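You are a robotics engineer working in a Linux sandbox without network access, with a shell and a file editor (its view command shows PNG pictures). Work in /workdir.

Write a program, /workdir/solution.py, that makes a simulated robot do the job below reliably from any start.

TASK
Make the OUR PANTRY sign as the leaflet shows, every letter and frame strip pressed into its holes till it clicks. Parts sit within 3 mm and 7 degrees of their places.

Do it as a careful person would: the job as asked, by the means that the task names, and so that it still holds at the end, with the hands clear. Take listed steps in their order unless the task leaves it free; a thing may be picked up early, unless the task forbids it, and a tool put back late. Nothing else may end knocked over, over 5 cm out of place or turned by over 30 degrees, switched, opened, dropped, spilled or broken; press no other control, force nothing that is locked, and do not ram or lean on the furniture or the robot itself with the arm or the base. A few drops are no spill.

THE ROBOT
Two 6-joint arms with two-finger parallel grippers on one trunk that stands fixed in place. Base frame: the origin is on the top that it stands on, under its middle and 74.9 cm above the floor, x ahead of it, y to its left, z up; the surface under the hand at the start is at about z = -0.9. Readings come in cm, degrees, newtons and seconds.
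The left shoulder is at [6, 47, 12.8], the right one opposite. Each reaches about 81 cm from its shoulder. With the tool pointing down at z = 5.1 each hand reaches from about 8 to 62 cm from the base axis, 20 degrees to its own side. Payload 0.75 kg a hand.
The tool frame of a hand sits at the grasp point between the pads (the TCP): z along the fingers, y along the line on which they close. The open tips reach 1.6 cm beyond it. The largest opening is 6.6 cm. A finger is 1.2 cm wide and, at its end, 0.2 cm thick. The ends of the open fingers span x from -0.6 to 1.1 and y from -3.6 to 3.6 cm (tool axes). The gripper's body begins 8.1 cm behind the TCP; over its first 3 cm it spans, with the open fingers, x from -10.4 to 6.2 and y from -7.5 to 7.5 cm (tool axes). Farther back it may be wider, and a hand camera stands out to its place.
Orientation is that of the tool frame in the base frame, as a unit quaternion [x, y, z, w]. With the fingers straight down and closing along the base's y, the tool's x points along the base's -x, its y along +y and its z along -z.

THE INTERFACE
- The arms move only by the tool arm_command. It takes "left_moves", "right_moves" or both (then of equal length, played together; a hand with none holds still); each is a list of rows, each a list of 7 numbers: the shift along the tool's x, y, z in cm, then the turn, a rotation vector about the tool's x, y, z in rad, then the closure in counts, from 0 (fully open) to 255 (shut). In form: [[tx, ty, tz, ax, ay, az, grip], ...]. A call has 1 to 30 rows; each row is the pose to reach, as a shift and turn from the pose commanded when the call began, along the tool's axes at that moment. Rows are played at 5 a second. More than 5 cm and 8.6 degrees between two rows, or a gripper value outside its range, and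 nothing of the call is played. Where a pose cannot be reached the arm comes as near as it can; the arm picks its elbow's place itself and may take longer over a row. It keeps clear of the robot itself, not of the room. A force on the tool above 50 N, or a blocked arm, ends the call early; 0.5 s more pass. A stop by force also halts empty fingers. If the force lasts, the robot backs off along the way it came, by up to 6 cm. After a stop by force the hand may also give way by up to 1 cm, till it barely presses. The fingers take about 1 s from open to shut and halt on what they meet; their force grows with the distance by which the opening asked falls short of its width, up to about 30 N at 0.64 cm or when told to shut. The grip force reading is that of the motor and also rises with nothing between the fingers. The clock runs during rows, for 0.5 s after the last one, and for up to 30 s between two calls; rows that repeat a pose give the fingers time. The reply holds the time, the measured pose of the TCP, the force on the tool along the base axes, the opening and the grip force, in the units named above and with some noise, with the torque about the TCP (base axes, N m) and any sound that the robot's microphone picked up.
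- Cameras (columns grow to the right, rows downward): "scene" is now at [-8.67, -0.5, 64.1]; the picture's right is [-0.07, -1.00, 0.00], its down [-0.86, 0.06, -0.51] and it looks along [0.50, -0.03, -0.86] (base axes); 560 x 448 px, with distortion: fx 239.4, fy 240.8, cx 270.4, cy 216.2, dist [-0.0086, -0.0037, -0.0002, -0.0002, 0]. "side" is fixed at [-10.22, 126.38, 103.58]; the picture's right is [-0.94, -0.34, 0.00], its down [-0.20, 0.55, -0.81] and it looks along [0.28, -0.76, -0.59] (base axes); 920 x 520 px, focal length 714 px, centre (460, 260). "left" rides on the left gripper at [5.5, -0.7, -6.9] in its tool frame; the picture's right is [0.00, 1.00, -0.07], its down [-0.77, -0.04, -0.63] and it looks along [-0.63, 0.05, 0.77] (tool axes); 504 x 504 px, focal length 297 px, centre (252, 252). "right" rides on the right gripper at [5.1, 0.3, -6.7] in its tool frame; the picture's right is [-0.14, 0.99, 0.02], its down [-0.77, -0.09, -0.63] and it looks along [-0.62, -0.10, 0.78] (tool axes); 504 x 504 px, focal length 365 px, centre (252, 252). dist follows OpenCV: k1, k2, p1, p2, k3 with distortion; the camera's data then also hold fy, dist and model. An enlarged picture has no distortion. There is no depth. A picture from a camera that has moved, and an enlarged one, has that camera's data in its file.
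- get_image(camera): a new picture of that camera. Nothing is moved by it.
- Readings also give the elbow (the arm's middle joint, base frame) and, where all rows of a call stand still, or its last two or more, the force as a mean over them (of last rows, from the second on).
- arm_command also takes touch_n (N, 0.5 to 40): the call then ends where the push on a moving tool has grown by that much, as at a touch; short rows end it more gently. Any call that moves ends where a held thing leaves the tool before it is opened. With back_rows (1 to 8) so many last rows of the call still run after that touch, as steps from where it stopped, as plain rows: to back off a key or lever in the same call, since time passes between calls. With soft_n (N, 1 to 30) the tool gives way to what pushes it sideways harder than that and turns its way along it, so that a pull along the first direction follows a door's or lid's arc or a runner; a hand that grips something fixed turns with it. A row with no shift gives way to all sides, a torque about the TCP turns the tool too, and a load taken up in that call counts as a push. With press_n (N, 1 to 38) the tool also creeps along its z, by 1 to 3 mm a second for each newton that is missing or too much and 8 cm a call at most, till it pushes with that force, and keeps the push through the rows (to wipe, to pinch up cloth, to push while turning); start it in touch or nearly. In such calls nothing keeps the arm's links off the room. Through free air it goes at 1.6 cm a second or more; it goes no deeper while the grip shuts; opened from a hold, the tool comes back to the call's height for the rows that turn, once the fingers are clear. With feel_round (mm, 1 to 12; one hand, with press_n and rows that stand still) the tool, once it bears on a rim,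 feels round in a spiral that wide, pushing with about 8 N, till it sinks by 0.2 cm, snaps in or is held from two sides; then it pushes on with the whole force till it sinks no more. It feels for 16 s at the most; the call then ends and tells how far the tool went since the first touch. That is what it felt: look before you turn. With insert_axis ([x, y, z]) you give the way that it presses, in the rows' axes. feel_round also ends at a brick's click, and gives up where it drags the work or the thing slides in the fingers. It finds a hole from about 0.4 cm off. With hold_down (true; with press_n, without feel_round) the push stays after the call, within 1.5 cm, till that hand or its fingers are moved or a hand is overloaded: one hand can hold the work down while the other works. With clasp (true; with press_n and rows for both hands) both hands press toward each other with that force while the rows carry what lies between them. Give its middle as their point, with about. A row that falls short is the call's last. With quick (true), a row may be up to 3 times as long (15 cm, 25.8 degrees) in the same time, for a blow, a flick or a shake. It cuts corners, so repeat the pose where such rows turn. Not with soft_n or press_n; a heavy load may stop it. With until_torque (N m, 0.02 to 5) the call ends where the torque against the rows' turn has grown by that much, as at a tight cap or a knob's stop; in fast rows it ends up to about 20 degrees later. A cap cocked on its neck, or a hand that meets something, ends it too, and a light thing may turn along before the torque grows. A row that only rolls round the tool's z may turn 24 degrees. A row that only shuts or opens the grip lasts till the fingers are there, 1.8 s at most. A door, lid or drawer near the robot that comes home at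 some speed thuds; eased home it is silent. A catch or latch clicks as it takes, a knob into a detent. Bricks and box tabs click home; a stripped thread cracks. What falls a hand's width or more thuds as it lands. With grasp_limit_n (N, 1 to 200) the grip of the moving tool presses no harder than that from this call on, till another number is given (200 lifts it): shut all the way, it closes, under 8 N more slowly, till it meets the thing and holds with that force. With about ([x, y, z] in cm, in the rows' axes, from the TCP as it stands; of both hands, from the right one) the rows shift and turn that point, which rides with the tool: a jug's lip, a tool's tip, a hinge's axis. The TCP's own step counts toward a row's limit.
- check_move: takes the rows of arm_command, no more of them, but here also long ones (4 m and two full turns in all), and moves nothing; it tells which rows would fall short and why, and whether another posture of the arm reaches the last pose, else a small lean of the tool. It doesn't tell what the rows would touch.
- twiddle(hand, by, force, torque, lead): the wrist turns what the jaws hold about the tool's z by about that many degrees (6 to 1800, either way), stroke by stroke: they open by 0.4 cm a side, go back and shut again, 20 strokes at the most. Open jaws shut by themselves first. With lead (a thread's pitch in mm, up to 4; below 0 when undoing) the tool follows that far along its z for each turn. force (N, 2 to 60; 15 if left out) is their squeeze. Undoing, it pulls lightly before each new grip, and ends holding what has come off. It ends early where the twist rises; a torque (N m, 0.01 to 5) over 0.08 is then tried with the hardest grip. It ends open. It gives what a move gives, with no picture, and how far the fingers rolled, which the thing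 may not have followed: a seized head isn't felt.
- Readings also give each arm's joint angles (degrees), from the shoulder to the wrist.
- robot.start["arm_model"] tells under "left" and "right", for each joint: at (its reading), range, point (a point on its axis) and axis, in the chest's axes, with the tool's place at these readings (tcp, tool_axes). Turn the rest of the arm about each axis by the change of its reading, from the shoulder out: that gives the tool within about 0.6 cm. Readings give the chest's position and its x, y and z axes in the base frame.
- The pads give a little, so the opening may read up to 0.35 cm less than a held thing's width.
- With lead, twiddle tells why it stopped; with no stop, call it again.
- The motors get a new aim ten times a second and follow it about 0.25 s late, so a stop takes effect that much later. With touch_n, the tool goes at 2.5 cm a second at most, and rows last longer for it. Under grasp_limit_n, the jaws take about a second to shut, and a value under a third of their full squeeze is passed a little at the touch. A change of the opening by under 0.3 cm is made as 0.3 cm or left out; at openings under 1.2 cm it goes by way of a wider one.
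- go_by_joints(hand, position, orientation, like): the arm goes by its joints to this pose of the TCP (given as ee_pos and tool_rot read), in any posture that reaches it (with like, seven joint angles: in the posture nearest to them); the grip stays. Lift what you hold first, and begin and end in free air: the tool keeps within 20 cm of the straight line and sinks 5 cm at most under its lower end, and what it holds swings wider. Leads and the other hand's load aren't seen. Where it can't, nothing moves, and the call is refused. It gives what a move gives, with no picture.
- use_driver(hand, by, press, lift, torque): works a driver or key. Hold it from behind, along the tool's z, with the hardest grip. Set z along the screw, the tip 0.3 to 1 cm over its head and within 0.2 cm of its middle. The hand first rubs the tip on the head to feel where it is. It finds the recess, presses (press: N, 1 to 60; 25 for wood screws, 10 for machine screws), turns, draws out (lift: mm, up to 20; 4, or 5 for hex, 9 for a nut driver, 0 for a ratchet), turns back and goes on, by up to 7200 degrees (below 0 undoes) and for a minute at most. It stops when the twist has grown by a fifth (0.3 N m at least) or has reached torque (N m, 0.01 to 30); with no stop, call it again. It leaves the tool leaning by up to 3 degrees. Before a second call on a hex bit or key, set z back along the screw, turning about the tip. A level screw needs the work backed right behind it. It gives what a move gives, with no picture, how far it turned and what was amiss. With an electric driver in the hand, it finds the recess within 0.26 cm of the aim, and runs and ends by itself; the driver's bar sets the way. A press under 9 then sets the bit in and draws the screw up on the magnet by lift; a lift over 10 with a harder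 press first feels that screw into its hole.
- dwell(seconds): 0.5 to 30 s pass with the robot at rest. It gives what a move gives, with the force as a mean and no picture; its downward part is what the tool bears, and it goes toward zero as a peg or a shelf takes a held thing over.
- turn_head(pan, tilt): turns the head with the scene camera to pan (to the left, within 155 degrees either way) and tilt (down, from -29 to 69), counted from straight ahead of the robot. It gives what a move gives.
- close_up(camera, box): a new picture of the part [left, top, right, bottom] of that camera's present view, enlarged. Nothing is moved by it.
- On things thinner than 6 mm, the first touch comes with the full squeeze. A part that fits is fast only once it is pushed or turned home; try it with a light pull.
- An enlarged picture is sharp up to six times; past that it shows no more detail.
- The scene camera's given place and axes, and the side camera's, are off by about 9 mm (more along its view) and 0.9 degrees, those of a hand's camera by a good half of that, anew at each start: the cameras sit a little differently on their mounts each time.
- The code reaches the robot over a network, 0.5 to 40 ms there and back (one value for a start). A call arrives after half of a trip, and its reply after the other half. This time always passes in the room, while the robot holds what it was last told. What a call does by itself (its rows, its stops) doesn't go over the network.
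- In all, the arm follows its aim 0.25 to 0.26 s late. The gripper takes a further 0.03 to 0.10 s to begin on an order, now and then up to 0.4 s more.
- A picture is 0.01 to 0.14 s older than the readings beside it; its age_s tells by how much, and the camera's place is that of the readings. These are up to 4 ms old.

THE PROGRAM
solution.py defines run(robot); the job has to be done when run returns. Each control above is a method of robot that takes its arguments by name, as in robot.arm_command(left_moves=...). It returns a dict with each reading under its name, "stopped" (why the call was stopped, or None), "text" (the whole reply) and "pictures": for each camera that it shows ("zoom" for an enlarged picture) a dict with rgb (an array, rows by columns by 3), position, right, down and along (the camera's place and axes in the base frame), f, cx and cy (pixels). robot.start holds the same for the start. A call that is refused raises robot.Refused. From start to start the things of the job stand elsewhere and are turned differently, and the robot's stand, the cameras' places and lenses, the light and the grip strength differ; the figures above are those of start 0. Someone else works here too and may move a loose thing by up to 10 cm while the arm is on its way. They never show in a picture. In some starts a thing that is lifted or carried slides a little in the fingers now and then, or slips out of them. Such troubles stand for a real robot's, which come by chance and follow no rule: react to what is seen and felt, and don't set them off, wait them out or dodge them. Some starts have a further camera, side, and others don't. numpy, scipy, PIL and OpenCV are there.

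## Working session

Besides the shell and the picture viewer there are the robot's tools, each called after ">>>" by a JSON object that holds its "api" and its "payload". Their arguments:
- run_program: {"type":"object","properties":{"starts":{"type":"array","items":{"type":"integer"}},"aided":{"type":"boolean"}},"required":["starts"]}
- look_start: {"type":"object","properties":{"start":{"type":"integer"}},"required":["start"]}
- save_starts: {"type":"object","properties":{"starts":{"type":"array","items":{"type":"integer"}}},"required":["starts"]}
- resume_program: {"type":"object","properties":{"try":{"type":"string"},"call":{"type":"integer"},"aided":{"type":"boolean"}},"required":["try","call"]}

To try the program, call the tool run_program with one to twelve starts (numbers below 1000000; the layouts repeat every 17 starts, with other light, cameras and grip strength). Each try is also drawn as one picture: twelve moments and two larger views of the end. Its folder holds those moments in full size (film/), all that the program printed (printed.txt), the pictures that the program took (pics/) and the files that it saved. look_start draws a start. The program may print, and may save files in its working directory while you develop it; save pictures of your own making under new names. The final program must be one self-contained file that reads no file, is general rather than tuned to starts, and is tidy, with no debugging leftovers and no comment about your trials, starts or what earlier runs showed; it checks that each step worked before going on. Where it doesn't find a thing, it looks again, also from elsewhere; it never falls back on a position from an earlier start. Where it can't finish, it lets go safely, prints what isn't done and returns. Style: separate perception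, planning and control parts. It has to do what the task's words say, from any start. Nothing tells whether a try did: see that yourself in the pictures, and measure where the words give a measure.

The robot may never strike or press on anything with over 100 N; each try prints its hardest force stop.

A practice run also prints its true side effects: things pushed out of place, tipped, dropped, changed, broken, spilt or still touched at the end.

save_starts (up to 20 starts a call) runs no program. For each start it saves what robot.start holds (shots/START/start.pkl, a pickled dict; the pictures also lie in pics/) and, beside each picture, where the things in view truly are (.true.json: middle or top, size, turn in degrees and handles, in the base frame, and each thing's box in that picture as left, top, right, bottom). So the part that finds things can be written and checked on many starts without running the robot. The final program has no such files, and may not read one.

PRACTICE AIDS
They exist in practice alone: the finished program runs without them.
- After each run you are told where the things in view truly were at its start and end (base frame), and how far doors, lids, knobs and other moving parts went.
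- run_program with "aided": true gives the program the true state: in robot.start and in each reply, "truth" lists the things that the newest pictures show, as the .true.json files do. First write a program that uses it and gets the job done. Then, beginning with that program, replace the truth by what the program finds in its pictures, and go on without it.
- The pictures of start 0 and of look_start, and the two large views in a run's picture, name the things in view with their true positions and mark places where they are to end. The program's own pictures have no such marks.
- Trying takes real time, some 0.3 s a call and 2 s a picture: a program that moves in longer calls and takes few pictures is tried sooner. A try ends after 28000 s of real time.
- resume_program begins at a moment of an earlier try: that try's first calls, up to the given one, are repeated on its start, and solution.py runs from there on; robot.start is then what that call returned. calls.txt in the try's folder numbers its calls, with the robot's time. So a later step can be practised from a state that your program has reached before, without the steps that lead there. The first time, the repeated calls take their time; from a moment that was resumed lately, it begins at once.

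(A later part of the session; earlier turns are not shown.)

```bash
cd /workdir && cat src/40_planning.py src/50_control.py
```

```text
# ======================================================================================
# Planning
# ======================================================================================

HOVER = 3.6  # a part this far over its seat clears all others with its pegs
HANDOVER_COST, SET_DOWN_COST = 8.0, 6.0


@dataclass(eq=False)
class Hold:
    """A hand's grip on a part: the tool's pose in the part's frame and the width between the fingers."""
    hand: str
    tool: np.ndarray
    width: float
    cost: float


def grips_of(shape):
    """Middle, closing direction, width and cost of each grip, and the direction from which the fingers come."""
    if shape.is_letter:
        return [(np.array([x, y, 0]) * shape.scale + shape.middle, rot_z(turn * DEG)[:, 0], width * shape.scale,
                 cost, side * UP) for x, y, turn, width, cost in LETTER_GRIPS[shape.kind] for side in (1, -1)]
    return [(shape.middle + (x, 0, 0), rot_x(k * np.pi / 2)[:, 1], (2 * shape.half_size[1], shape.height)[k % 2],
             abs(x) * 0.6 + x ** 2 * shape.half_size[0] / 120, rot_x(k * np.pi / 2)[:, 2])
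            for x in (0, -2, 2, -4, 4) for k in range(4)]


def holds_of(shape):
    """Each grip with either hand, either way round, leaning about the closing direction."""
    holds = []
    for (middle, closing, width, cost, above), way, lean in itertools.product(
            grips_of(shape), (1, -1), np.arange(-45, 46, 15) * DEG):
        rotation = np.column_stack([np.cross(above, way * closing), way * closing, -above]) @ rot_y(lean)
        thickness = shape.height if abs(above[2]) > 0.5 else 2 * shape.half_size[1]
        depth = thickness / 2 - 0.38 - 0.4 * abs(np.sin(lean))
        tool = make_pose(rotation, middle - above * depth) @ make_pose(position=-FINGER_END)
        if shape.distance(transform(tool, finger_points(width + 0.3))).min() > 0.04:
            holds += [Hold(hand, tool, width, cost + (lean / (30 * DEG)) ** 2) for hand in HANDS]
    return holds


def finger_points(gap):
    """Points on the lower part of both fingers, in the tool frame."""
    sections = np.array([finger_section(back) for back in (0, 0.5, 1.0, 1.6, 2.4)])
    halfway = (sections + np.roll(sections, 1, axis=1)) / 2
    return np.vstack(on_fingers(np.vstack([*sections, *halfway]), gap))


@dataclass
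class Route:
    """How a part gets to its slot: the hold to begin with, where that takes the part, and the hold after it."""
    cost: float
    hold: Hold
    target: np.ndarray
    action: str  # 'insert', 'hand over' or 'set down'
    next_hold: Hold = None


class Planner:
    def __init__(self, bench, kinematics):
        self.bench, self.kinematics = bench, kinematics
        self.holds = {shape: holds_of(shape) for shape in bench.shapes.values()}
        self._handovers = {}

    # ----- room -----

    def room(self, balls):
        """The least gap between the balls and the leaflet or the robot's trunk."""
        points = balls[:, :3]
        gaps = [distance_to_segment(points, np.array(a), np.array(b)) - radius for a, b, radius in TRUNK]
        return (np.min([*gaps, self.bench.leaflet.distance(points)], axis=0) - balls[:, 3]).min()

    def arm_room(self, hand, q, gap=FULL_GAP):
        balls = self.kinematics[hand].balls(q, gap)
        return min(self.room(balls), (balls[:, 2] - balls[:, 3]).min() - self.bench.table + 1.0)

    def finger_play(self, hold, part, others):
        """How far each finger may open beside the part without meeting its neighbours; 0 if it does not fit."""
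        near = [other for other in others if other.distance((part.pose @ hold.tool)[:3, 3]) < 6]
        for play in (0.6, 0.45, 0.3, 0.2):
            points = transform(part.pose @ hold.tool, finger_points(hold.width + 2 * play))
            if min(other.distance(points).min() for other in [part, *near]) > 0.45 * play:
                return play
        return 0.0

    def posture_cost(self, hand, tool, gap):
        """How awkward it is for a hand to take a pose, and to rise from there."""
        kinematics = self.kinematics[hand]
        q = kinematics.joints_for(tool)
        outward = at_height(unit(tool[:2, 3] - kinematics.shoulder[:2]) * 0.5, HOVER + 1)
        if q is None or abs(q[5]) > 168 * DEG or kinematics.joints_for(shifted(tool, outward)) is None:
            return np.inf
        room = self.arm_room(hand, q, gap)
        if room < -0.3:
            return np.inf
        return max(2.5 - room, 0) ** 2 + max(55 - q[2] / DEG, 0) / 12 + 0.1 * abs(q[5])

    def hold_cost(self, hold, part, others=None):
        """How awkward the hold is on a part that lies among the others, or is in the air if there are none."""
        tool = part.pose @ hold.tool
        if tool[2, 2] > (-0.5 if others is None else -0.64):
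            return np.inf
        cost = self.posture_cost(hold.hand, tool, hold.width + 1)
        play = 0.6 if others is None or np.isinf(cost) else self.finger_play(hold, part, others)
        return cost + 4 * (0.6 - play) if play else np.inf

    def hold_costs(self, shape, pose, others=None):
        return np.array([self.hold_cost(hold, Part(shape, pose), others) for hold in self.holds[shape]])

    # ----- routes -----

    def _handover_stations(self, shape):
        """Poses of a strip in the air, with the cost of each hold that comes from its arm's own side."""
        holds = self.holds[shape]
        sides = np.array([self.kinematics[hold.hand].side for hold in holds])
        approaches = np.array([hold.tool[:3, 2] for hold in holds])
        for turn, roll in grid(np.arange(0, 360, 90), np.arange(0, 360, 45)) * DEG:
            pose = make_pose(rot_z(turn) @ rot_x(roll), (27, 0, self.bench.table + 9)) @ make_pose(position=-shape.middle)
            yield pose, np.where(approaches @ pose[1, :3] * sides < -0.2, self.hold_costs(shape, pose), np.inf)

    def _bare_spots(self, count=4):
        """Spots on the table or the sign with room for a letter, those best within reach of both arms first."""
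        bench = self.bench
        spots = at_height(grid(np.arange(12, 46), np.arange(-16, 17)), bench.sign.pose[2, 3])
        beyond_rim, holes = bench.beyond_rim(spots), transform(bench.sign.pose, SIGN_HOLES * bench.scale)
        on_sign = (beyond_rim < -3.3) & (cKDTree(holes).query(spots)[0] > 3.5)
        free = on_sign | (beyond_rim > 4.5)
        for part in bench.loose + bench.seated:
            free &= part.distance(spots) > 4.2
        for mark in bench.holder_marks:
            free &= on_sign | (mark.distance(spots) > 7)
        spots[~on_sign, 2] = bench.table
        chosen = []
        for spot in sorted(spots[free], key=lambda spot: max(norm(spot - k.shoulder) for k in self.kinematics.values())):
            if all(norm(spot - other) > 6 for other in chosen) and self.room(np.array([[*spot, 0]])) > 11:
                chosen.append(spot)
        return chosen[:count]

    def _set_down_stations(self, shape, on_edge):
        """Steady poses of a letter on the bare spots, with the cost of each hold."""
        others = self.bench.loose + self.bench.seated
        for spot, (rest, margin), turn in itertools.product(self._bare_spots(), shape.rests, range(0, 360, 45)):
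            if margin > 12 * DEG and rest[2, 2] > (-0.5 if on_edge else 0.92):
                pose = make_pose(rot_z(turn * DEG), spot) @ rest
                yield pose, self.hold_costs(shape, pose, others) + 10 * (1 - rest[2, 2])

    def _handover_costs(self, shape):
        """For each two holds, the cost of having both on the part at once."""
        holds = self.holds[shape]
        balls = np.array([hand_balls(hold.tool, hold.width + 2) for hold in holds])
        gaps = np.array([ball_gap(each, balls) for each in balls])
        places = np.array([transform(hold.tool, FINGER_END)[0] for hold in holds])
        hands = np.array([hold.hand for hold in holds])
        fits = (gaps > 2.0) & (abs(places[:, None] - places) > 3.5) & (hands[:, None] != hands)
        return np.where(fits, HANDOVER_COST + np.maximum(4 - gaps, 0), np.inf)

    def route(self, part, slot, hold=None):
        """The cheapest way of a part into its slot, with up to two changes of hold; None if there is none.
        A hold is given if the part is in a hand already."""
        shape, holds = part.shape, self.holds[part.shape]
        others = self.bench.others(part)
        own = np.array([each.cost for each in holds])
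        start = self.hold_costs(shape, part.pose, others) if hold is None else np.where(
            [each is hold for each in holds], 0.0, np.inf)
        goals = self.bench.goals(slot)
        finish = np.array([self.hold_costs(shape, goal, others) for goal in goals]) + own
        turning = np.array([norm(difference(goal, part.pose)[3:]) for goal in goals]) * shape.half_size[0] / 20
        direct = start + finish + turning[:, None]
        goal, first = np.unravel_index(direct.argmin(), direct.shape)
        routes = [Route(direct.min(), holds[first], goals[goal], 'insert')]
        if direct.min() > SET_DOWN_COST + 1:
            routes += self._indirect_routes(part, start + own, finish.min(axis=0), own)
        return min((route for route in routes if np.isfinite(route.cost)), key=lambda route: route.cost, default=None)

    def _indirect_routes(self, part, start, remaining, own):
        shape, holds = part.shape, self.holds[part.shape]
        if shape.is_letter:
            action, change = 'set down', np.full((len(holds), len(holds)), SET_DOWN_COST)
            stations = list(self._set_down_stations(shape, on_edge=part.pose[2, 2] < 0.5))
        else:
            if shape not in self._handovers:
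                self._handovers[shape] = self._handover_costs(shape), list(self._handover_stations(shape))
            action, (change, stations) = 'hand over', self._handovers[shape]
        for _ in range(2):
            after_change = remaining
            for pose, costs in stations:
                onward = change + costs + after_change
                total = costs + onward.min(axis=1)
                first = (start + total).argmin()
                yield Route(start[first] + total[first], holds[first], pose, action, holds[onward[first].argmin()])
                remaining = np.minimum(remaining, total + own)

    def choose(self, slot):
        """The loose part for a slot, with its route; of two like parts, the one that suits both slots best."""
        parts = [part for part in self.bench.loose if part.shape.kind == slot[0]]
        twins = [other for other in self.bench.open_slots if other[0] == slot[0] and other != slot]
        options = []
        for part in parts:
            route = self.route(part, slot)
            later = [self.route(other, twin) for other in parts if other is not part for twin in twins]
            if route:
                options.append((route.cost + sum(each.cost if each else 100 for each in later), part, route))
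        if not options:
            raise Setback(f'no hand can bring a {slot[0]} to its place' if parts else f'no {slot[0]} is in sight')
        return min(options, key=lambda option: option[0])[1:]

    # ----- paths -----

    def path(self, hand, start, end, load=None):
        """Joint readings from one posture to another, clear of the leaflet and the trunk.
        The load is a part with its pose in the tool frame."""
        kinematics = self.kinematics[hand]
        carried = on_fingers(FINGER_END, FULL_GAP) if load is None else transform(load.pose, np.vstack(
            [load.shape.corners * (share, 1, 1) for share in (1, 0.66, 0.33, 0)]))

        def room(q):
            points = transform(kinematics.tool_pose(q), carried)
            return min(self.arm_room(hand, q), self.room(np.column_stack([points, np.zeros(len(points))])))

        shares = np.linspace(0, 1, 21)
        wanted = np.minimum(np.minimum(room(start) + 6 * shares, room(end) + 6 * shares[::-1]) - 0.2, 2.0)
        bulges = sorted(grid((0, -4, 4, -9, 9), (0, 8 * kinematics.side), (0, 5, 12)), key=norm)
        options = []
        for bulge, timing in itertools.product(bulges, (0, 1, -1)):
            way = self._way(kinematics, start, end, shares, carried, bulge, timing)
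            if way is not None:
                options.append((min(room(q) - least for q, least in zip(way, wanted)), way))
                if options[-1][0] >= 0:
                    return way
        spare, way = max(options, key=lambda option: option[0], default=(-np.inf, None))
        if spare < -1.2:
            raise Setback(f'no free path for the {hand} hand')
        return way

    @staticmethod
    def _way(kinematics, start, end, shares, carried, bulge, timing):
        """The tool turns as if the joints moved evenly, while what it carries keeps to a level, bulged line."""
        def anchor(tool):
            points = transform(tool, carried)
            return at_height(points.mean(axis=0), points[:, 2].min())

        first, last = anchor(kinematics.tool_pose(start)), anchor(kinematics.tool_pose(end))
        way = [start]
        for share in shares[1:-1]:
            even = start + (share + timing * share * (1 - share)) * (end - start)
            tool = kinematics.tool_pose(even)
            shift = first + share * (last - first) + np.sin(np.pi * share) * bulge - anchor(tool)
            reached = (kinematics.joints_for(shifted(tool, shift * (part, part, 1))) for part in (1, 0.7, 0.35, 0))
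            way.append(next((q for q in reached if q is not None), None))
            if way[-1] is None or abs(way[-1] - way[-2]).max() > 45 * DEG:
                return None
        return np.array(way + [end])

    # ----- looking and pressing -----

    def viewpoint(self, hand, point, direction, distance):
        """Joints with which the hand's camera sees a point from a direction, clear of its fingers; or None."""
        kinematics, options = self.kinematics[hand], []
        for turn, lean in grid(np.arange(0, 360, 30), (0, 12, 24)) * DEG:
            sight = rot_y(-lean)[:, 2]
            upright = rot_z(turn) @ DOWN
            rotation = turn_onto(upright @ sight, -direction) @ upright
            tool = make_pose(rotation, point + distance * direction - rotation @ kinematics.mount[:3, 3])
            q = kinematics.joints_for(tool)
            if q is not None and abs(q[5]) < 160 * DEG and self.arm_room(hand, q) > 2.5:
                options.append((3 * rotation[2, 2] + 0.2 * abs(q[5]) - 2 * lean, q))
        return min(options, key=lambda option: option[0], default=(0, None))[1]

    def press(self, part, point, busy_hand):
        """How to press on a point of a seated part with the finger ends, as a hold; None if no hand gets there."""
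        options = []
        for turn, lean in grid(np.arange(0, 360, 30), (0, -15, 15, -30, 30, 45)) * DEG:
            tool, opening, cost = press_site(part.shape, rot_z(turn) @ DOWN @ rot_y(lean), point)
            for hand in HANDS:
                options.append(Hold(hand, tool, opening, 2 * cost + (lean / (20 * DEG)) ** 2 + (hand != busy_hand)
                                    + self.posture_cost(hand, part.pose @ tool, opening)))
        return min((hold for hold in options if np.isfinite(hold.cost)), key=lambda hold: hold.cost, default=None)

    def calibration_postures(self, hand, view, count):
        """Widely differing postures in which the hand's camera (the view, in the tool frame) sees most holes."""
        kinematics, sign = self.kinematics[hand], self.bench.sign.pose
        holes, random, postures = transform(sign, SIGN_HOLES * self.bench.scale), np.random.default_rng(1), []
        for _ in range(2500):
            place = np.array([random.uniform(18, 42), 0, self.bench.table + random.uniform(9, 19)])
            place[1] = random.uniform(*sorted((sign[1, 3] - 10 * kinematics.side, 28 * kinematics.side)))
            aim = sign[:3, 3] + random.normal(0, 5, 3) - place
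            tool = make_pose(rot_z(np.arctan2(aim[1], aim[0])) @ DOWN @ rot_y(random.uniform(-22, 22) * DEG)
                             @ rot_x(random.uniform(-18, 18) * DEG), place)
            q = kinematics.joints_for(tool)
            if q is None or q[2] < 38 * DEG or q[4] > 115 * DEG or abs(q[5]) > 160 * DEG:
                continue
            local, steepness = transform(inv(tool), holes), unit(transform(tool, view.eye) - holes)[:, 2]
            plain = 2 * HOLE_RADIUS[0] * steepness * view.pixels_per_cm(local) > 3.0
            if (view.shows(view.project(local), 25) & plain).sum() >= 14 and self.arm_room(hand, q) > 5:
                postures.append(q)
        if len(postures) < count:
            raise Setback(f'the {hand} camera cannot get a view of the sign')
        scaled = np.array(postures) / np.std(postures, axis=0)
        chosen = [norm(scaled - scaled.mean(axis=0), axis=1).argmin()]
        while len(chosen) < count:
            chosen.append(np.min([norm(scaled - scaled[k], axis=1) for k in chosen], axis=0).argmax())
        return sorted((postures[k] for k in chosen), key=lambda q: q[5])


def press_site(shape, rotation, point):
    """The tool's pose (in the part's frame) and opening at which both finger ends bear on the part's face,
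    as evenly as may be round a point, and how far that falls short."""
    ends = finger_section(0)[1:3] * (1, 0, 1) @ rotation.T
    end = ends.mean(axis=0) if abs(rotation[2, 0]) < 0.1 else ends[ends[:, 2].argmin()]
    steps = np.arange(-2, 2.01, 0.1)
    options = grid(steps, steps, np.r_[0, np.arange(1.3, 4, 0.2)])
    middles, half_gaps = at_height(point[:2] + options[:, :2], shape.height), options[:, 2:] / 2 * rotation[:, 1]
    inside = np.min([-shape.outline_distance(middles + side * half_gaps) for side in (-1, 1)], axis=0)
    costs = norm(options[:, :2], axis=1) + 0.05 * options[:, 2] + 8 * np.maximum(0.45 - inside, 0)
    best = costs.argmin()
    return make_pose(rotation, middles[best] - end), options[best, 2], costs[best]


# ======================================================================================
# Control
# ======================================================================================

ROW_TIME = 0.2


class Link:
    """The robot, with its latest readings and a count of the clicks heard."""

    def __init__(self, robot):
        self.robot, self.readings, self.clicks = robot, robot.start, 0

    def call(self, name, **arguments):
        try:
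            reply = getattr(self.robot, name)(**arguments)
        except self.robot.Refused as refusal:
            raise Setback(f'{name} was refused: {refusal}') from refusal
        heard = ' '.join(line for line in reply['text'].splitlines() if line.startswith('heard'))
        self.clicks += heard.count('snap') + heard.count('click')
        if 'left_ee_pos' in reply:
            self.readings = reply
            extra = [l for l in reply['text'].split('\n') if not l.startswith(('t:', 'left_', 'right_', 'chest', 'head ', 'left joints allow', 'right joints allow'))]  # DEBUG
            if extra or reply['stopped']: print('   !!', extra, reply['stopped'])  # DEBUG
        return reply


class Lag:
    """Learns how far each soft joint comes to rest from its command, by its load and its heading."""

    SAG = np.array([0, 1.3, 0.45, 0.35, 0.35, 0]) * DEG
    FRICTION = np.array([0.11, 0.7, 0.42, 0.17, 0.18, 0.2]) * DEG
    SCATTER = np.array([0.08, 0.13, 0.14, 0.12, 0.13, 0.12]) * DEG

    def __init__(self):
        self.weights = np.column_stack([self.SAG, -self.FRICTION, np.zeros((6, 2))])
        spread = np.column_stack([self.SAG * 0.5, np.outer(self.FRICTION, [0.4, 0.3, 0.3])])
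        self.covariance = np.array([np.diag(row ** 2) for row in spread])

    @staticmethod
    def _features(load, heading):
        return np.column_stack([load, heading, heading * abs(load), np.ones(6)])

    def expected(self, load, heading):
        return (self.weights * self._features(load, heading)).sum(axis=1)

    def learn(self, load, heading, miss, travel):
        features = self._features(load, heading)
        for joint in np.flatnonzero(heading):
            covariance, row = self.covariance[joint], features[joint]
            covariance += np.diag([0, 1, 0, 1]) * (self.FRICTION[joint] * (0.04 + min(travel / 200, 0.1))) ** 2
            gain = covariance @ row / (row @ covariance @ row + self.SCATTER[joint] ** 2)
            self.weights[joint] += gain * np.clip(miss[joint], -DEG, DEG)
            covariance -= np.outer(gain, row @ covariance)


class Arm:
    """Moves one arm along paths of joint readings, making up for its sag and friction."""

    DEAD_BAND = np.array([0.06, 0.1, 0.08, 0.12, 0.12, 0.15]) * DEG  # a joint nearer its aim is left alone
    GIVE = np.array([0.15, 0.15, 0.2, 0.6, 0.6, 0.6]) * DEG / 100  # for each N cm

    def __init__(self, link, kinematics):
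        self.link, self.kinematics, self.hand = link, kinematics, kinematics.hand
        self.lag, self.opening = Lag(), FULL_GAP
        self._lose_track()

    @property
    def q(self):
        return self.kinematics.joints_in(self.link.readings)

    @property
    def pose(self):
        return self.kinematics.tool_pose(self.q)

    @property
    def gap(self):
        return self.link.readings[self.hand + '_finger_gap']

    @property
    def force(self):
        readings = self.link.readings
        return np.array(readings.get(self.hand + '_mean force', readings[self.hand + '_force']))

    def joints_for(self, pose):
        q = self.kinematics.joints_for(pose, 2 * DEG)
        if q is None:
            raise Setback(f'a pose is out of reach of the {self.hand} hand')
        return q

    def _lose_track(self):
        self.aim, self.tracked = self.q, False
        self.command = self.kinematics.forward(self.aim)

    def jump(self, q):
        """Goes through free air by the robot's own planner, which also fixes the commanded pose."""
        pose = self.kinematics.forward(q - self.lag.expected(self.kinematics.load(q), np.zeros(6)))
        reply = self.link.call('go_by_joints', hand=self.hand, position=pose[:3, 3].tolist(),
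                               orientation=Rotation.from_matrix(pose[:3, :3]).as_quat().tolist())
        self.command, self.aim, self.tracked = pose, q, True
        self._check(reply)

    def _check(self, reply):
        if reply['stopped'] or 'out of reach' in reply['text']:
            self._lose_track()
            raise Setback(f'the {self.hand} arm stopped: {reply["stopped"] or "out of reach"}')

    def _play(self, targets):
        """Plays commanded poses, one a row."""
        grip = float(np.clip(255 * (1 - self.opening / FULL_GAP), 0, 255))
        poses = []
        for pose in targets:
            last = poses[-1] if poses else self.command
            step = difference(pose, last)
            count = int(max(norm(step[:3]) / 4.5, norm(step[3:]) / (7.5 * DEG))) + 1
            poses += [nudged(last, step * (k + 1) / count) for k in range(count)]
        while poses:
            steps = [to_vector(inv(self.command) @ pose) for pose in poses[:30]]
            steps = list(itertools.takewhile(lambda step: norm(step[3:]) < 2.6, steps))
            reply = self.link.call('arm_command', **{self.hand + '_moves': [[*step.tolist(), grip] for step in steps]})
            self.command, poses = poses[len(steps) - 1], poses[len(steps):]
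            self._check(reply)

    def follow(self, path, free=True, push=0.0, rest=1):
        """Follows joint readings row by row; push is added to the commands. In free air it learns its lag."""
        load, reached, heading, commands = self.kinematics.load, self.q, np.zeros(6), []
        travel = 40 * abs(path[-1] - reached)[:5].max()
        for q in path:
            heading = np.where(abs(q - reached) > self.DEAD_BAND, np.sign(q - reached), heading)
            reached = np.where((q - reached) * heading > 0, q, reached)
            commands.append(self.kinematics.forward(q + push - self.lag.expected(load(q), heading)))
        self.aim = path[-1]
        self._play(commands + commands[-1:] * rest)
        if free:
            self.lag.learn(load(self.aim), heading, self.q - self.aim, travel)

    @staticmethod
    def _eased(rows):
        """Shares of a way that takes so many rows at full speed, with a gentle start and end."""
        count = int(np.ceil(rows + min(2 * rows, 1.9)))
        speeds = np.minimum(np.minimum(np.arange(1, count + 1) / 2, np.arange(count, 0, -1) ** 1.5 / 5), 1)
        return np.cumsum(speeds) / speeds.sum()

    def travel(self, way, speed):
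        """Runs through a list of joint readings at an even pace."""
        poses = [self.kinematics.forward(q) for q in way]
        steps = [difference(*pair) for pair in zip(poses[1:], poses)]
        marks = np.cumsum([0] + [max(norm(step[:3]) / speed, norm(step[3:]) / 0.62, 1e-3) for step in steps])
        times = self._eased(marks[-1] / ROW_TIME) * marks[-1]
        self.follow(np.column_stack([np.interp(times, marks, angles) for angles in np.transpose(way)]))

    def glide(self, pose, speed=8.0, **options):
        """Takes the tool to a true pose along a straight line."""
        start = self.kinematics.tool_pose(self.aim)
        step = difference(pose, start)
        rows = max(norm(step[:3]), norm(step[3:]) * 20, 1e-3) / speed / ROW_TIME
        self.follow([self.joints_for(nudged(start, share * step)) for share in self._eased(rows)], **options)

    def miss(self, pose, points):
        """How far points that ride with the tool are from where they would be with the tool at the pose."""
        return transform(self.pose, points) - transform(pose, points)

    def home_in(self, pose, points, tolerance, axis=UP):
        """Comes to a pose along an axis in free air, and corrects till the points are on their line."""
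        self.glide(shifted(pose, axis * 0.6))
        for back in (0.25, 0.15, 0.1, 0.05, 0, 0):
            self.glide(shifted(pose, axis * back), speed=3)
            print('   home', back, self.miss(pose, points).ravel())  # DEBUG
            if norm(np.cross(self.miss(pose, points), axis), axis=1).max() < tolerance:
                break

    def set_opening(self, opening):
        self.opening = min(opening, FULL_GAP)
        self._play([self.command] * 2)

    def press(self, point, limit, slide):
        """Presses straight down on a point, harder and harder till a click, and tells whether one came.
        It gives up at the limit of force, or when the tool has sunk by the slide."""
        start, clicks = self.pose, self.link.clicks
        q = self.joints_for(shifted(start, -0.2 * UP))
        force = 7.0
        while self.link.clicks == clicks and force < 1.5 * limit:
            self.follow([q], free=False, push=-force * self.GIVE * self.kinematics.jacobian(q, point)[2], rest=2)
            print('   press', force, difference(self.pose, start)[:3], self.force)  # DEBUG
            if norm(self.force) > limit - 2 or start[2, 3] - self.pose[2, 3] > slide:
                break
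            force += np.clip((limit - norm(self.force)) / 2, 3, 7)
        self.follow([self.q], free=False)
        return self.link.clicks > clicks


def slide_between(arm, goal, load):
    """Lowers a strip that only just fits between two others: one end first, up against its neighbour."""
    ends = transform(load.pose, load.shape.corners)
    height = load.shape.height

    def tool(along, up, pitch):
        return goal @ make_pose(rot_y(pitch * DEG), (along, 0, up)) @ inv(load.pose)

    arm.home_in(tool(-0.4, height + 0.6, 3.2), ends, 0.2)
    for step in ((-0.4, height + 0.05, 3.2), (0.1, height, 3.2), (0.2, height - 0.15, 2), (0.15, height - 0.5, 0)):
        arm.glide(tool(*step), speed=2, free=False)
        print('   slide', step, to_vector(inv(goal) @ arm.pose @ load.pose) * [1, 1, 1, 57, 57, 57], arm.force)  # DEBUG
    arm.glide(tool(0, load.shape.peg_length + 0.2, 0), speed=2, free=False)


def feel_for_holes(arm, goal, load, height, radius):
    """Circles a held part round its goal and twists it to and fro, while its pegs bear lightly on the sign."""
    lever = norm(np.diff(load.shape.pegs, axis=0))
    path = []
    for angle in np.linspace(0, 4 * np.pi, 21)[1:]:
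        reach = radius * min(angle / 2, 1, (4 * np.pi - angle) / 2)
        step = make_pose(rot_z(reach / lever * np.sin(1.5 * angle)), at_height(reach * rot_z(angle)[:, 0], height))
        path.append(arm.joints_for(goal @ step @ inv(load.pose)))
    for stretch in np.array_split(path, 4):
        arm.follow(stretch, free=False, rest=0)
        yield


def lower_pegs(arm, goal, load):
    """Lowers a held part onto its goal, and tells whether its pegs went into their holes."""
    shape, seat, clicks = load.shape, goal @ inv(load.pose), arm.link.clicks
    tips = transform(load.pose, shape.peg_tips)

    def left():
        return arm.miss(seat, tips)[:, 2].mean() * (arm.link.clicks == clicks)

    def descend(heights):
        for height in heights:
            arm.glide(shifted(seat, UP * height), speed=3, free=False)
            print('   down', height, arm.miss(seat, tips).ravel(), arm.force)  # DEBUG
            if left() > height + (0.42 if left() < shape.peg_length + 0.15 else 1.1):
                break
        return left() < 0.36

    if shape.kind == 'short strip':
        slide_between(arm, goal, load)
    else:
        arm.home_in(shifted(seat, UP * (shape.peg_length + 0.2)), tips, 0.09)
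    if descend((0.7, 0.45, 0.2, -0.1)):
        return True
    for radius in (0.25, 0.5):
        if left() < shape.peg_length + 0.6:
            for _ in feel_for_holes(arm, goal, load, 0.1, radius):
                print('   feel', radius, arm.miss(seat, tips).ravel(), arm.force)  # DEBUG
                if left() < 0.42:
                    break
            if descend([-0.1]):
                return True
    return False
```

```bash
cd /workdir && cat src/31_parts.py
```

```text
def find_edges(view, shade, edges, reach):
    """For each edge point: how far along its direction the picture shows the edge, and whether it is clear."""
    pixels, pixel = view.project(edges.points), 1 / view.pixels_per_cm(edges.points)
    way = view.project(edges.points + edges.lighter * pixel[:, None]) - pixels

    def grey(steps):
        return sample(view.grey(shade), pixels[:, None] + steps[..., None] * way[:, None])

    shares = np.linspace(-1, 1, 33)
    steps = np.maximum(reach / pixel, 2)[:, None] * shares
    best = ((grey(steps + 1) - grey(steps - 1)) * (1 - 0.3 * shares ** 2)).argmax(axis=1)
    step = steps[np.arange(len(best)), best]
    profile = grey(step[:, None] + np.arange(-2, 3))
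    before, peak, after = (profile[:, 2:] - profile[:, :3]).T
    step = step + np.clip(0.5 * (before - after) / np.minimum(before - 2 * peak + after, -1e-6), -1, 1)
    clear = (peak > 3 + np.where(edges.outline, 0.1, 0.03) * profile[:, 3]) & (abs(shares[best]) < 1)
    return step * pixel, clear


def shown_edges(view, part, others):
    edges = part.edges_from(view.eye, others)
    return edges[view.shows(view.project(edges.points), 5) & ((edges.points - view.eye) @ view.pose[:3, 2] > 1)]


def support(part, views, others=()):
    """The share of the part's edges that the pictures bear out; a short side counts as much as a long one."""
    hits, sides = [], []
    for view in views:
        edges = shown_edges(view, part, others)
        offsets, clear = find_edges(view, part.shape.shade, edges, 0.2)
        hits += list(clear & (abs(offsets) < 0.04 + 0.5 / view.pixels_per_cm(edges.points) + view.slack / 2))
        x, y, _ = (edges.lighter @ part.pose[:3, :3]).T
        sides += list(np.where(abs(x) > 0.6, x > 0, 2 + (y > 0)))
    counts = np.bincount(np.int32(sides), minlength=4)
    weights = np.minimum(counts, 12 if part.shape.is_strip else 1000)
    return (weights / np.maximum(counts, 1))[np.int32(sides)] @ hits / max(weights.sum(), 20)


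def fit_part(guess, spread, views, others=(), frame=None, reach=0.45):
    """Lays a part's edges onto those in the pictures. The spread tells how far it may lie from the guess:
    in cm along and in degrees about the axes of the frame, or else the base axes at its middle."""
    frame = make_pose(position=guess.middle) if frame is None else frame
    spread = np.r_[spread[:3], np.radians(spread[3:]), np.repeat([view.slack for view in views], 3)]
    state = np.zeros(len(spread))

    def moved(slip=0.0):
        return replace(guess, pose=shifted(frame @ from_vector(state) @ inv(frame) @ guess.pose, slip))

    for reach in np.geomspace(reach, 0.08, 5 + 2 * (reach > 0.6)):
        rows, misses, noises = [], [], []
        for index, view in enumerate(views):
            slip = slice(6 + 3 * index, 9 + 3 * index)
            edges = shown_edges(view, moved(state[slip]), others)
            offsets, clear = find_edges(view, guess.shape.shade, edges, reach)
            edges = edges[clear]
            local = edges.placed(inv(frame))
            block = np.zeros((len(edges.points), len(state)))
            block[:, :3], block[:, 3:6] = local.lighter, np.cross(local.points - state[:3], local.lighter)
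            block[:, slip] = edges.lighter
            rows.append(block * spread)
            misses.append(offsets[clear] + block @ state)
            noises.append(np.hypot(0.4 / view.pixels_per_cm(edges.points), 0.03))
        rows, misses, noises = np.vstack(rows), np.concatenate(misses), np.concatenate(noises)
        for tolerance in reach * np.array([1, 0.5, 0.3, 0.2]):
            left_over = (misses - rows @ (state / spread)) / np.maximum(tolerance, noises)
            weighted = rows.T / ((1 + left_over ** 2) * noises ** 2)
            state = spread * np.linalg.solve(weighted @ rows + np.eye(len(state)), weighted @ misses)
    part = moved()
    part.score = support(part, views, others)
    return part


def best_fit(guesses, spread, views, others=(), enough=0.9, **options):
    """The best of the fits from several guesses; it ends early with one that is good enough."""
    fits = []
    for guess in guesses:
        fits.append(fit_part(guess, spread, views, others, **options))
        if fits[-1].score >= enough:
            break
    return max(fits, key=lambda fit: fit.score + 0.03 * (fit is fits[0]))


class Patch:
    """A picture's gradients, laid flat on a level square round a centre, in which to look for a shape."""

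    CELL = 0.2

    def __init__(self, view, shape, centre, reach):
        self.view, self.shape, self.centre = view, shape, centre
        self.reach, self.radius = int(reach / self.CELL), int((norm(shape.half_size) + 2) / self.CELL)
        cells = np.arange(-2 * (self.reach + self.radius), 2 * (self.reach + self.radius) + 1) * self.CELL / 2
        pixels = view.project(centre + at_height(grid(cells, cells), 0)).reshape(len(cells), len(cells), 2)
        flat = cv2.GaussianBlur(np.log(sample(view.grey(shape.shade), pixels) + 15), (0, 0), 1.1)
        slopes = np.stack(np.gradient(flat), axis=-1)[::2, ::2] * view.shows(pixels[::2, ::2])[..., None]
        self.slopes = np.float32(slopes / (norm(slopes, axis=-1, keepdims=True) + 0.1))

    def _matches(self, edges):
        """How well the edges fit at each shift."""
        eye = self.view.eye
        flat = eye + (edges.points - eye) * (self.centre[2] - eye[2]) / (edges.points[:, 2:] - eye[2])
        cells = np.clip(np.int32(np.round((flat - self.centre)[:, :2] / self.CELL)) + self.radius, 0, 2 * self.radius)
        (top, left), (bottom, right) = cells.min(axis=0), cells.max(axis=0) + 1
        template = np.zeros((bottom - top, right - left, 2), np.float32)
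        np.add.at(template, tuple((cells - (top, left)).T), unit(edges.lighter[:, :2]) / len(cells))
        window = self.slopes[top:bottom + 2 * self.reach, left:right + 2 * self.reach]
        return cv2.matchTemplate(window, template, cv2.TM_CCORR)

    def matches(self, pose):
        """How well the shape fits at each shift from the pose; a strip has to fit along both its sides."""
        edges = Part(self.shape, pose).edges_from(self.view.eye)
        if not self.shape.is_strip:
            return self._matches(edges)
        left = edges.lighter @ np.cross(UP, pose[:3, 0]) > 0
        return np.minimum(self._matches(edges[left]), self._matches(edges[~left]))

    def candidates(self, poses, least):
        """Places for the shape, which is tried in each of a series of poses; the best come first."""
        poses = [shifted(pose, at_height(self.centre - transform(pose, self.shape.middle), 0)) for pose in poses]
        scores = np.array([self.matches(pose) for pose in poses])
        peaks = np.argwhere((scores >= maximum_filter(scores, (5, 9, 9))) & (scores > least))
        for peak in peaks[np.argsort(-scores[tuple(peaks.T)])]:
            shift = at_height((peak[1:] - self.reach) * self.CELL, 0)
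            yield Part(self.shape, shifted(poses[peak[0]], shift), scores[tuple(peak)], self.view)


def find_body(view, shape, pose, reach, turn):
    """Looks for a large level body within a reach and a turn (degrees) of a pose."""
    poses = [pose @ make_pose(rot_z(angle * DEG)) for angle in np.arange(-turn, turn, 1.25)]
    candidates = Patch(view, shape, pose[:3, 3], reach).candidates(poses, 0.1)
    return best_fit([*itertools.islice(candidates, 6), Part(shape, pose)], (1, 1, 0.01, 0.01, 0.01, 3), [view])


def find_leaflet(view, sign, table):
    view.cover(transform(sign.pose, grid((-1, 1), (-1, 1), (-1, 0)) * np.r_[sign.shape.half_size + 0.3, 1.5]))
    found = [find_body(view, Leaflet(), make_pose(position=(x, 0, table + LEAFLET_FOOT)), 18, 35) for x in (43, 57)]
    return max(found, key=lambda leaflet: leaflet.score)


def has_its_colour(part, bench):
    """Whether the part is darker than its ground, and greyer than wood if a letter, or redder if a strip."""
    edges = shown_edges(part.view, part, ())
    edges = edges[edges.outline]
    inner, outer = (np.median(sample(part.view.rgb, part.view.project(edges.points + step * edges.lighter)), axis=0)
                    for step in (-0.4, 0.4))
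    red, green, blue = (inner + 3) / (outer + 3)
    darker = part.shape.shade(inner) < 0.88 * part.shape.shade(outer)
    part.colour = np.round([part.shape.shade(inner) / part.shape.shade(outer), red / green, blue / red], 2)  # DEBUG
    if part.shape.is_strip:
        return darker and red > 1.02 * green
    return darker and blue > (0.8 if bench.beyond_rim(part.middle) < 1 else 1.1) * red


def overlap(part, other):
    """Whether the two parts claim the same piece of the picture."""
    reach = np.linspace(-0.9, 0.9, 9)
    inner = at_height(grid(reach, reach) * part.shape.half_size, part.shape.height / 2)
    inner = transform(part.pose, inner[part.shape.outline_distance(inner) < -0.1])
    return np.mean(other.hides(inner + 5 * unit(inner - part.view.eye), part.view.eye, 0.1)) > 0.5


def lying_poses(shape, bench, any_way):
    """How a part may lie, at every turn: pegged into its holder, or else in any way on the table."""
    if not any_way:
        lies = [make_pose(position=UP * bench.holder_top)]
    elif shape.is_letter:
        lies = [shifted(rest, UP * bench.table) for rest, margin in shape.rests if margin > 6.5 * DEG]
    else:
        lies = [make_pose(rot_y(pitch * DEG), UP * bench.holder_top) for pitch in (-4, 0, 4)]
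    turns = np.arange(0, 2 * np.pi if shape.is_letter else np.pi, min(0.45 / norm(shape.half_size), 9 * DEG))
    return [make_pose(rot_z(turn)) @ lie for lie in lies for turn in turns]


def likely_parts(bench, shape, tiles, known, any_way):
    """Fits of a shape at the likeliest places that nothing else takes up."""
    def is_free(part):
        return (bench.leaflet.distance(part.middle) > 0 and not on_arm_plate(part.middle)
                and not any(overlap(part, other) for other in known))

    poses, rough = lying_poses(shape, bench, any_way), []
    for view, centre, reach in tiles:
        candidates = Patch(view, shape, at_height(centre, bench.holder_top), reach).candidates(poses, 0.14)
        rough += itertools.islice(filter(is_free, itertools.islice(candidates, 400)), 12)
    fits = []
    for part in sorted(rough, key=lambda part: -part.score)[:24]:
        tilt = 0.1 if part.pose[2, 2] < -0.9 else 5 if any_way else 1
        fits.append(fit_part(part, (1, 1, 0.3 if any_way else 0.1, tilt, tilt, 8), [part.view], known))
    return fits


def take_stock(bench, tiles, found=(), any_way=False):
    """Adds to the parts found those that the sign still lacks. A tile is a view, a centre and a reach."""
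    def merit(part):
        return part.score - 0.15 * sum(part.shape is mirage.shape and norm(part.middle - mirage.middle) < 1.5
                                       for mirage in bench.mirages)

    found, seated = list(found), bench.seated
    for kinds in (['long strip'], ['short strip'], LETTER_OUTLINES):
        lacking = Counter(slot[0] for slot in bench.open_slots) - Counter(part.shape.kind for part in found)
        candidates = [part for kind in kinds if lacking[kind]
                      for part in likely_parts(bench, bench.shapes[kind], tiles, found + seated, any_way)]
        for part in sorted(candidates, key=merit, reverse=True):
            if part.score > .5 and not any(overlap(part, other) for other in found + seated) and (not has_its_colour(part, bench) or not lacking[part.shape.kind]): print('   spare', part.shape.kind, part.middle, round(part.score, 2), part.colour, has_its_colour(part, bench))  # DEBUG
            if (lacking[part.shape.kind] and merit(part) > (0.6 if any_way else 0.72) and has_its_colour(part, bench)
                    and not any(overlap(part, other) for other in found + seated)):
                lacking[part.shape.kind] -= 1
                found.append(part)
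    return found


def at_heights(part, heights):
    """The part moved along the line of sight on which it was found, with its middle at each height."""
    ray = part.middle - part.view.eye if part.view else UP
    return [replace(part, pose=shifted(part.pose, ray * (height - part.middle[2]) / ray[2])) for height in heights]


def rolled(part, angle):
    middle = make_pose(position=part.shape.middle)
    return replace(part, pose=part.pose @ middle @ make_pose(rot_x(angle)) @ inv(middle))


def peg_evidence(part, views):
    """How strongly the places of a strip's pegs stand out from what lies to either side of them."""
    along, evidence = part.pose[:3, 0], [0.0]
    for view, peg in itertools.product(views, part.shape.pegs):
        points = transform(part.pose, peg + grid((-0.2, 0, 0.2), (-0.15, 0.15), (-0.3, -0.45, -0.6)))
        points = points[~part.hides(points, view.eye) & view.shows(view.project(points), 12)]
        if len(points) > 8:
            before, on, after = (np.log(sample(view.rgb, view.project(points + along * step)) + 15)
                                 for step in (-1, 0, 1))
            evidence.append(np.minimum(norm(on - before, axis=1), norm(on - after, axis=1)).mean())
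    return np.mean(sorted(evidence)[-3:])


def levelled(part, bench):
    """The part laid level on its lowest face, and on its holder if it is about that high."""
    axis, pegged = abs(part.pose[2, :3]).argmax(), bench.holder_top + part.shape.height / 2
    level = turn_onto(part.pose[:3, axis] * part.pose[2, axis], UP) @ part.pose[:3, :3]
    middle = at_height(part.middle, pegged) if axis == 2 and abs(part.middle[2] - pegged) < 0.35 else part.middle
    return replace(part, pose=make_pose(level, middle - level @ part.shape.middle))


def pose_from_sides(part, views, bench):
    """How a part lies, from the picture in which it was found and pictures from other sides."""
    views, others = views + [part.view] * (part.view is not None), bench.others(part)
    pegged = bench.holder_top + part.shape.height / 2
    guesses = at_heights(part, [part.middle[2], *(pegged + np.array([0, -0.7, -1.4, 0.7, 1.4, 2.1]))])
    seen = best_fit(guesses, (1, 1, 1, 12, 12, 12), views, others, reach=0.8 if part.shape.is_strip else 0.45)
    if part.shape.is_strip:
        turned = [rolled(seen, k * np.pi / 2) for k in range(4)]
        print('   pegs', [(round(each.pose[2, 2], 2), round(peg_evidence(each, views), 2)) for each in turned])  # DEBUG
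        seen = max(turned, key=lambda each: 0.13 if each.pose[2, 2] > 0.7 else peg_evidence(each, views))
        seen = fit_part(seen, (1, 1, 1, 12, 12, 12), views, others)
    level = fit_part(levelled(seen, bench), (1, 1, 0.01, 0.001, 0.001, 5), views, others)
    print('   sides', part.shape.kind, round(seen.score, 2), seen.middle - UP * pegged, seen.pose[2, :3], round(level.score, 2))  # DEBUG
    nearly_level = norm(difference(level.pose, seen.pose)[3:]) < 7 * DEG
    return level if nearly_level and level.score > seen.score - 0.1 else seen


def between_fingers(pose, hold):
    """A held part's pose in the tool frame, centred and squared by the pads."""
    ends = make_pose(position=FINGER_END)
    offset = to_vector(inv(ends) @ pose @ hold.tool @ ends) * (1, 0, 1, 1, 1, 0)
    return ends @ from_vector(offset) @ inv(ends) @ inv(hold.tool)


def pose_in_hand(load, hold, tool, views):
    """The held part, with its pose in the tool frame as the pictures show it; it may have slid."""
    ends = tool @ make_pose(position=FINGER_END)
    guess = inv(ends) @ tool @ between_fingers(load.pose, hold)
    slides = [np.zeros(6), *(side * step for step in np.diag([0.5, 0, 0.4, 0, 0.15, 0])[::2] for side in (1, -1))]
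    seen = best_fit([Part(load.shape, ends @ from_vector(slide) @ guess) for slide in slides],
                    (0.3, 0.03, 0.12, 1 if load.shape.is_strip else 2, 4, 2), views, enough=0.75, frame=ends)
    return replace(seen, pose=inv(tool) @ seen.pose)


class Eyes:
    """Takes the pictures, and marks in each where the arms are in the way."""

    def __init__(self, link, kinematics):
        self.link, self.kinematics = link, kinematics
        self.overview = None

    def turn_head(self, pan, tilt):
        self.link.call('turn_head', pan=pan, tilt=tilt)
        self.link.call('dwell', seconds=0.5)
        picture = self.link.call('get_image', camera='scene')['pictures']['scene']
        self.overview = View(picture, stated_pose(picture))

    def scene(self, point, width):
        """An enlarged picture from the head that shows so wide a field round a point."""
        size = self.overview.size
        half = size * min(width * self.overview.pixels_per_cm(point) / size[0], 1) / 2
        centre = np.clip(self.overview.project(point), half, size - half)
        box = [int(value) for value in (*(centre - half), *(centre + half))]
        view = View(self.link.call('close_up', camera='scene', box=box)['pictures']['zoom'], self.overview.pose, 0.06)
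        for hand in HANDS:
            self._cover_arm(view, hand)
        return view

    def hand(self, hand):
        """A picture from a hand's camera, and the joint readings at which it was taken."""
        kinematics = self.kinematics[hand]
        picture = self.link.call('get_image', camera=hand)['pictures'][hand]
        q = (kinematics.joints_in(self.link.readings)
             + kinematics.inverse(stated_pose(picture) @ inv(kinematics.stated_mount))) / 2
        view = View(picture, kinematics.tool_pose(q) @ kinematics.mount, 0.02)
        self._cover_fingers(view, hand, q, 0.12)
        self._cover_arm(view, other_hand(hand))
        return view, q

    def _cover_fingers(self, view, hand, q, margin):
        for hull in finger_hulls(self.link.readings[hand + '_finger_gap'] + 0.1, margin):
            view.cover(transform(self.kinematics[hand].tool_pose(q), hull))

    def _cover_arm(self, view, hand):
        q = self.kinematics[hand].joints_in(self.link.readings)
        self._cover_fingers(view, hand, q, 0.3)
        view.cover_balls(self.kinematics[hand].balls(q, self.link.readings[hand + '_finger_gap']))
```

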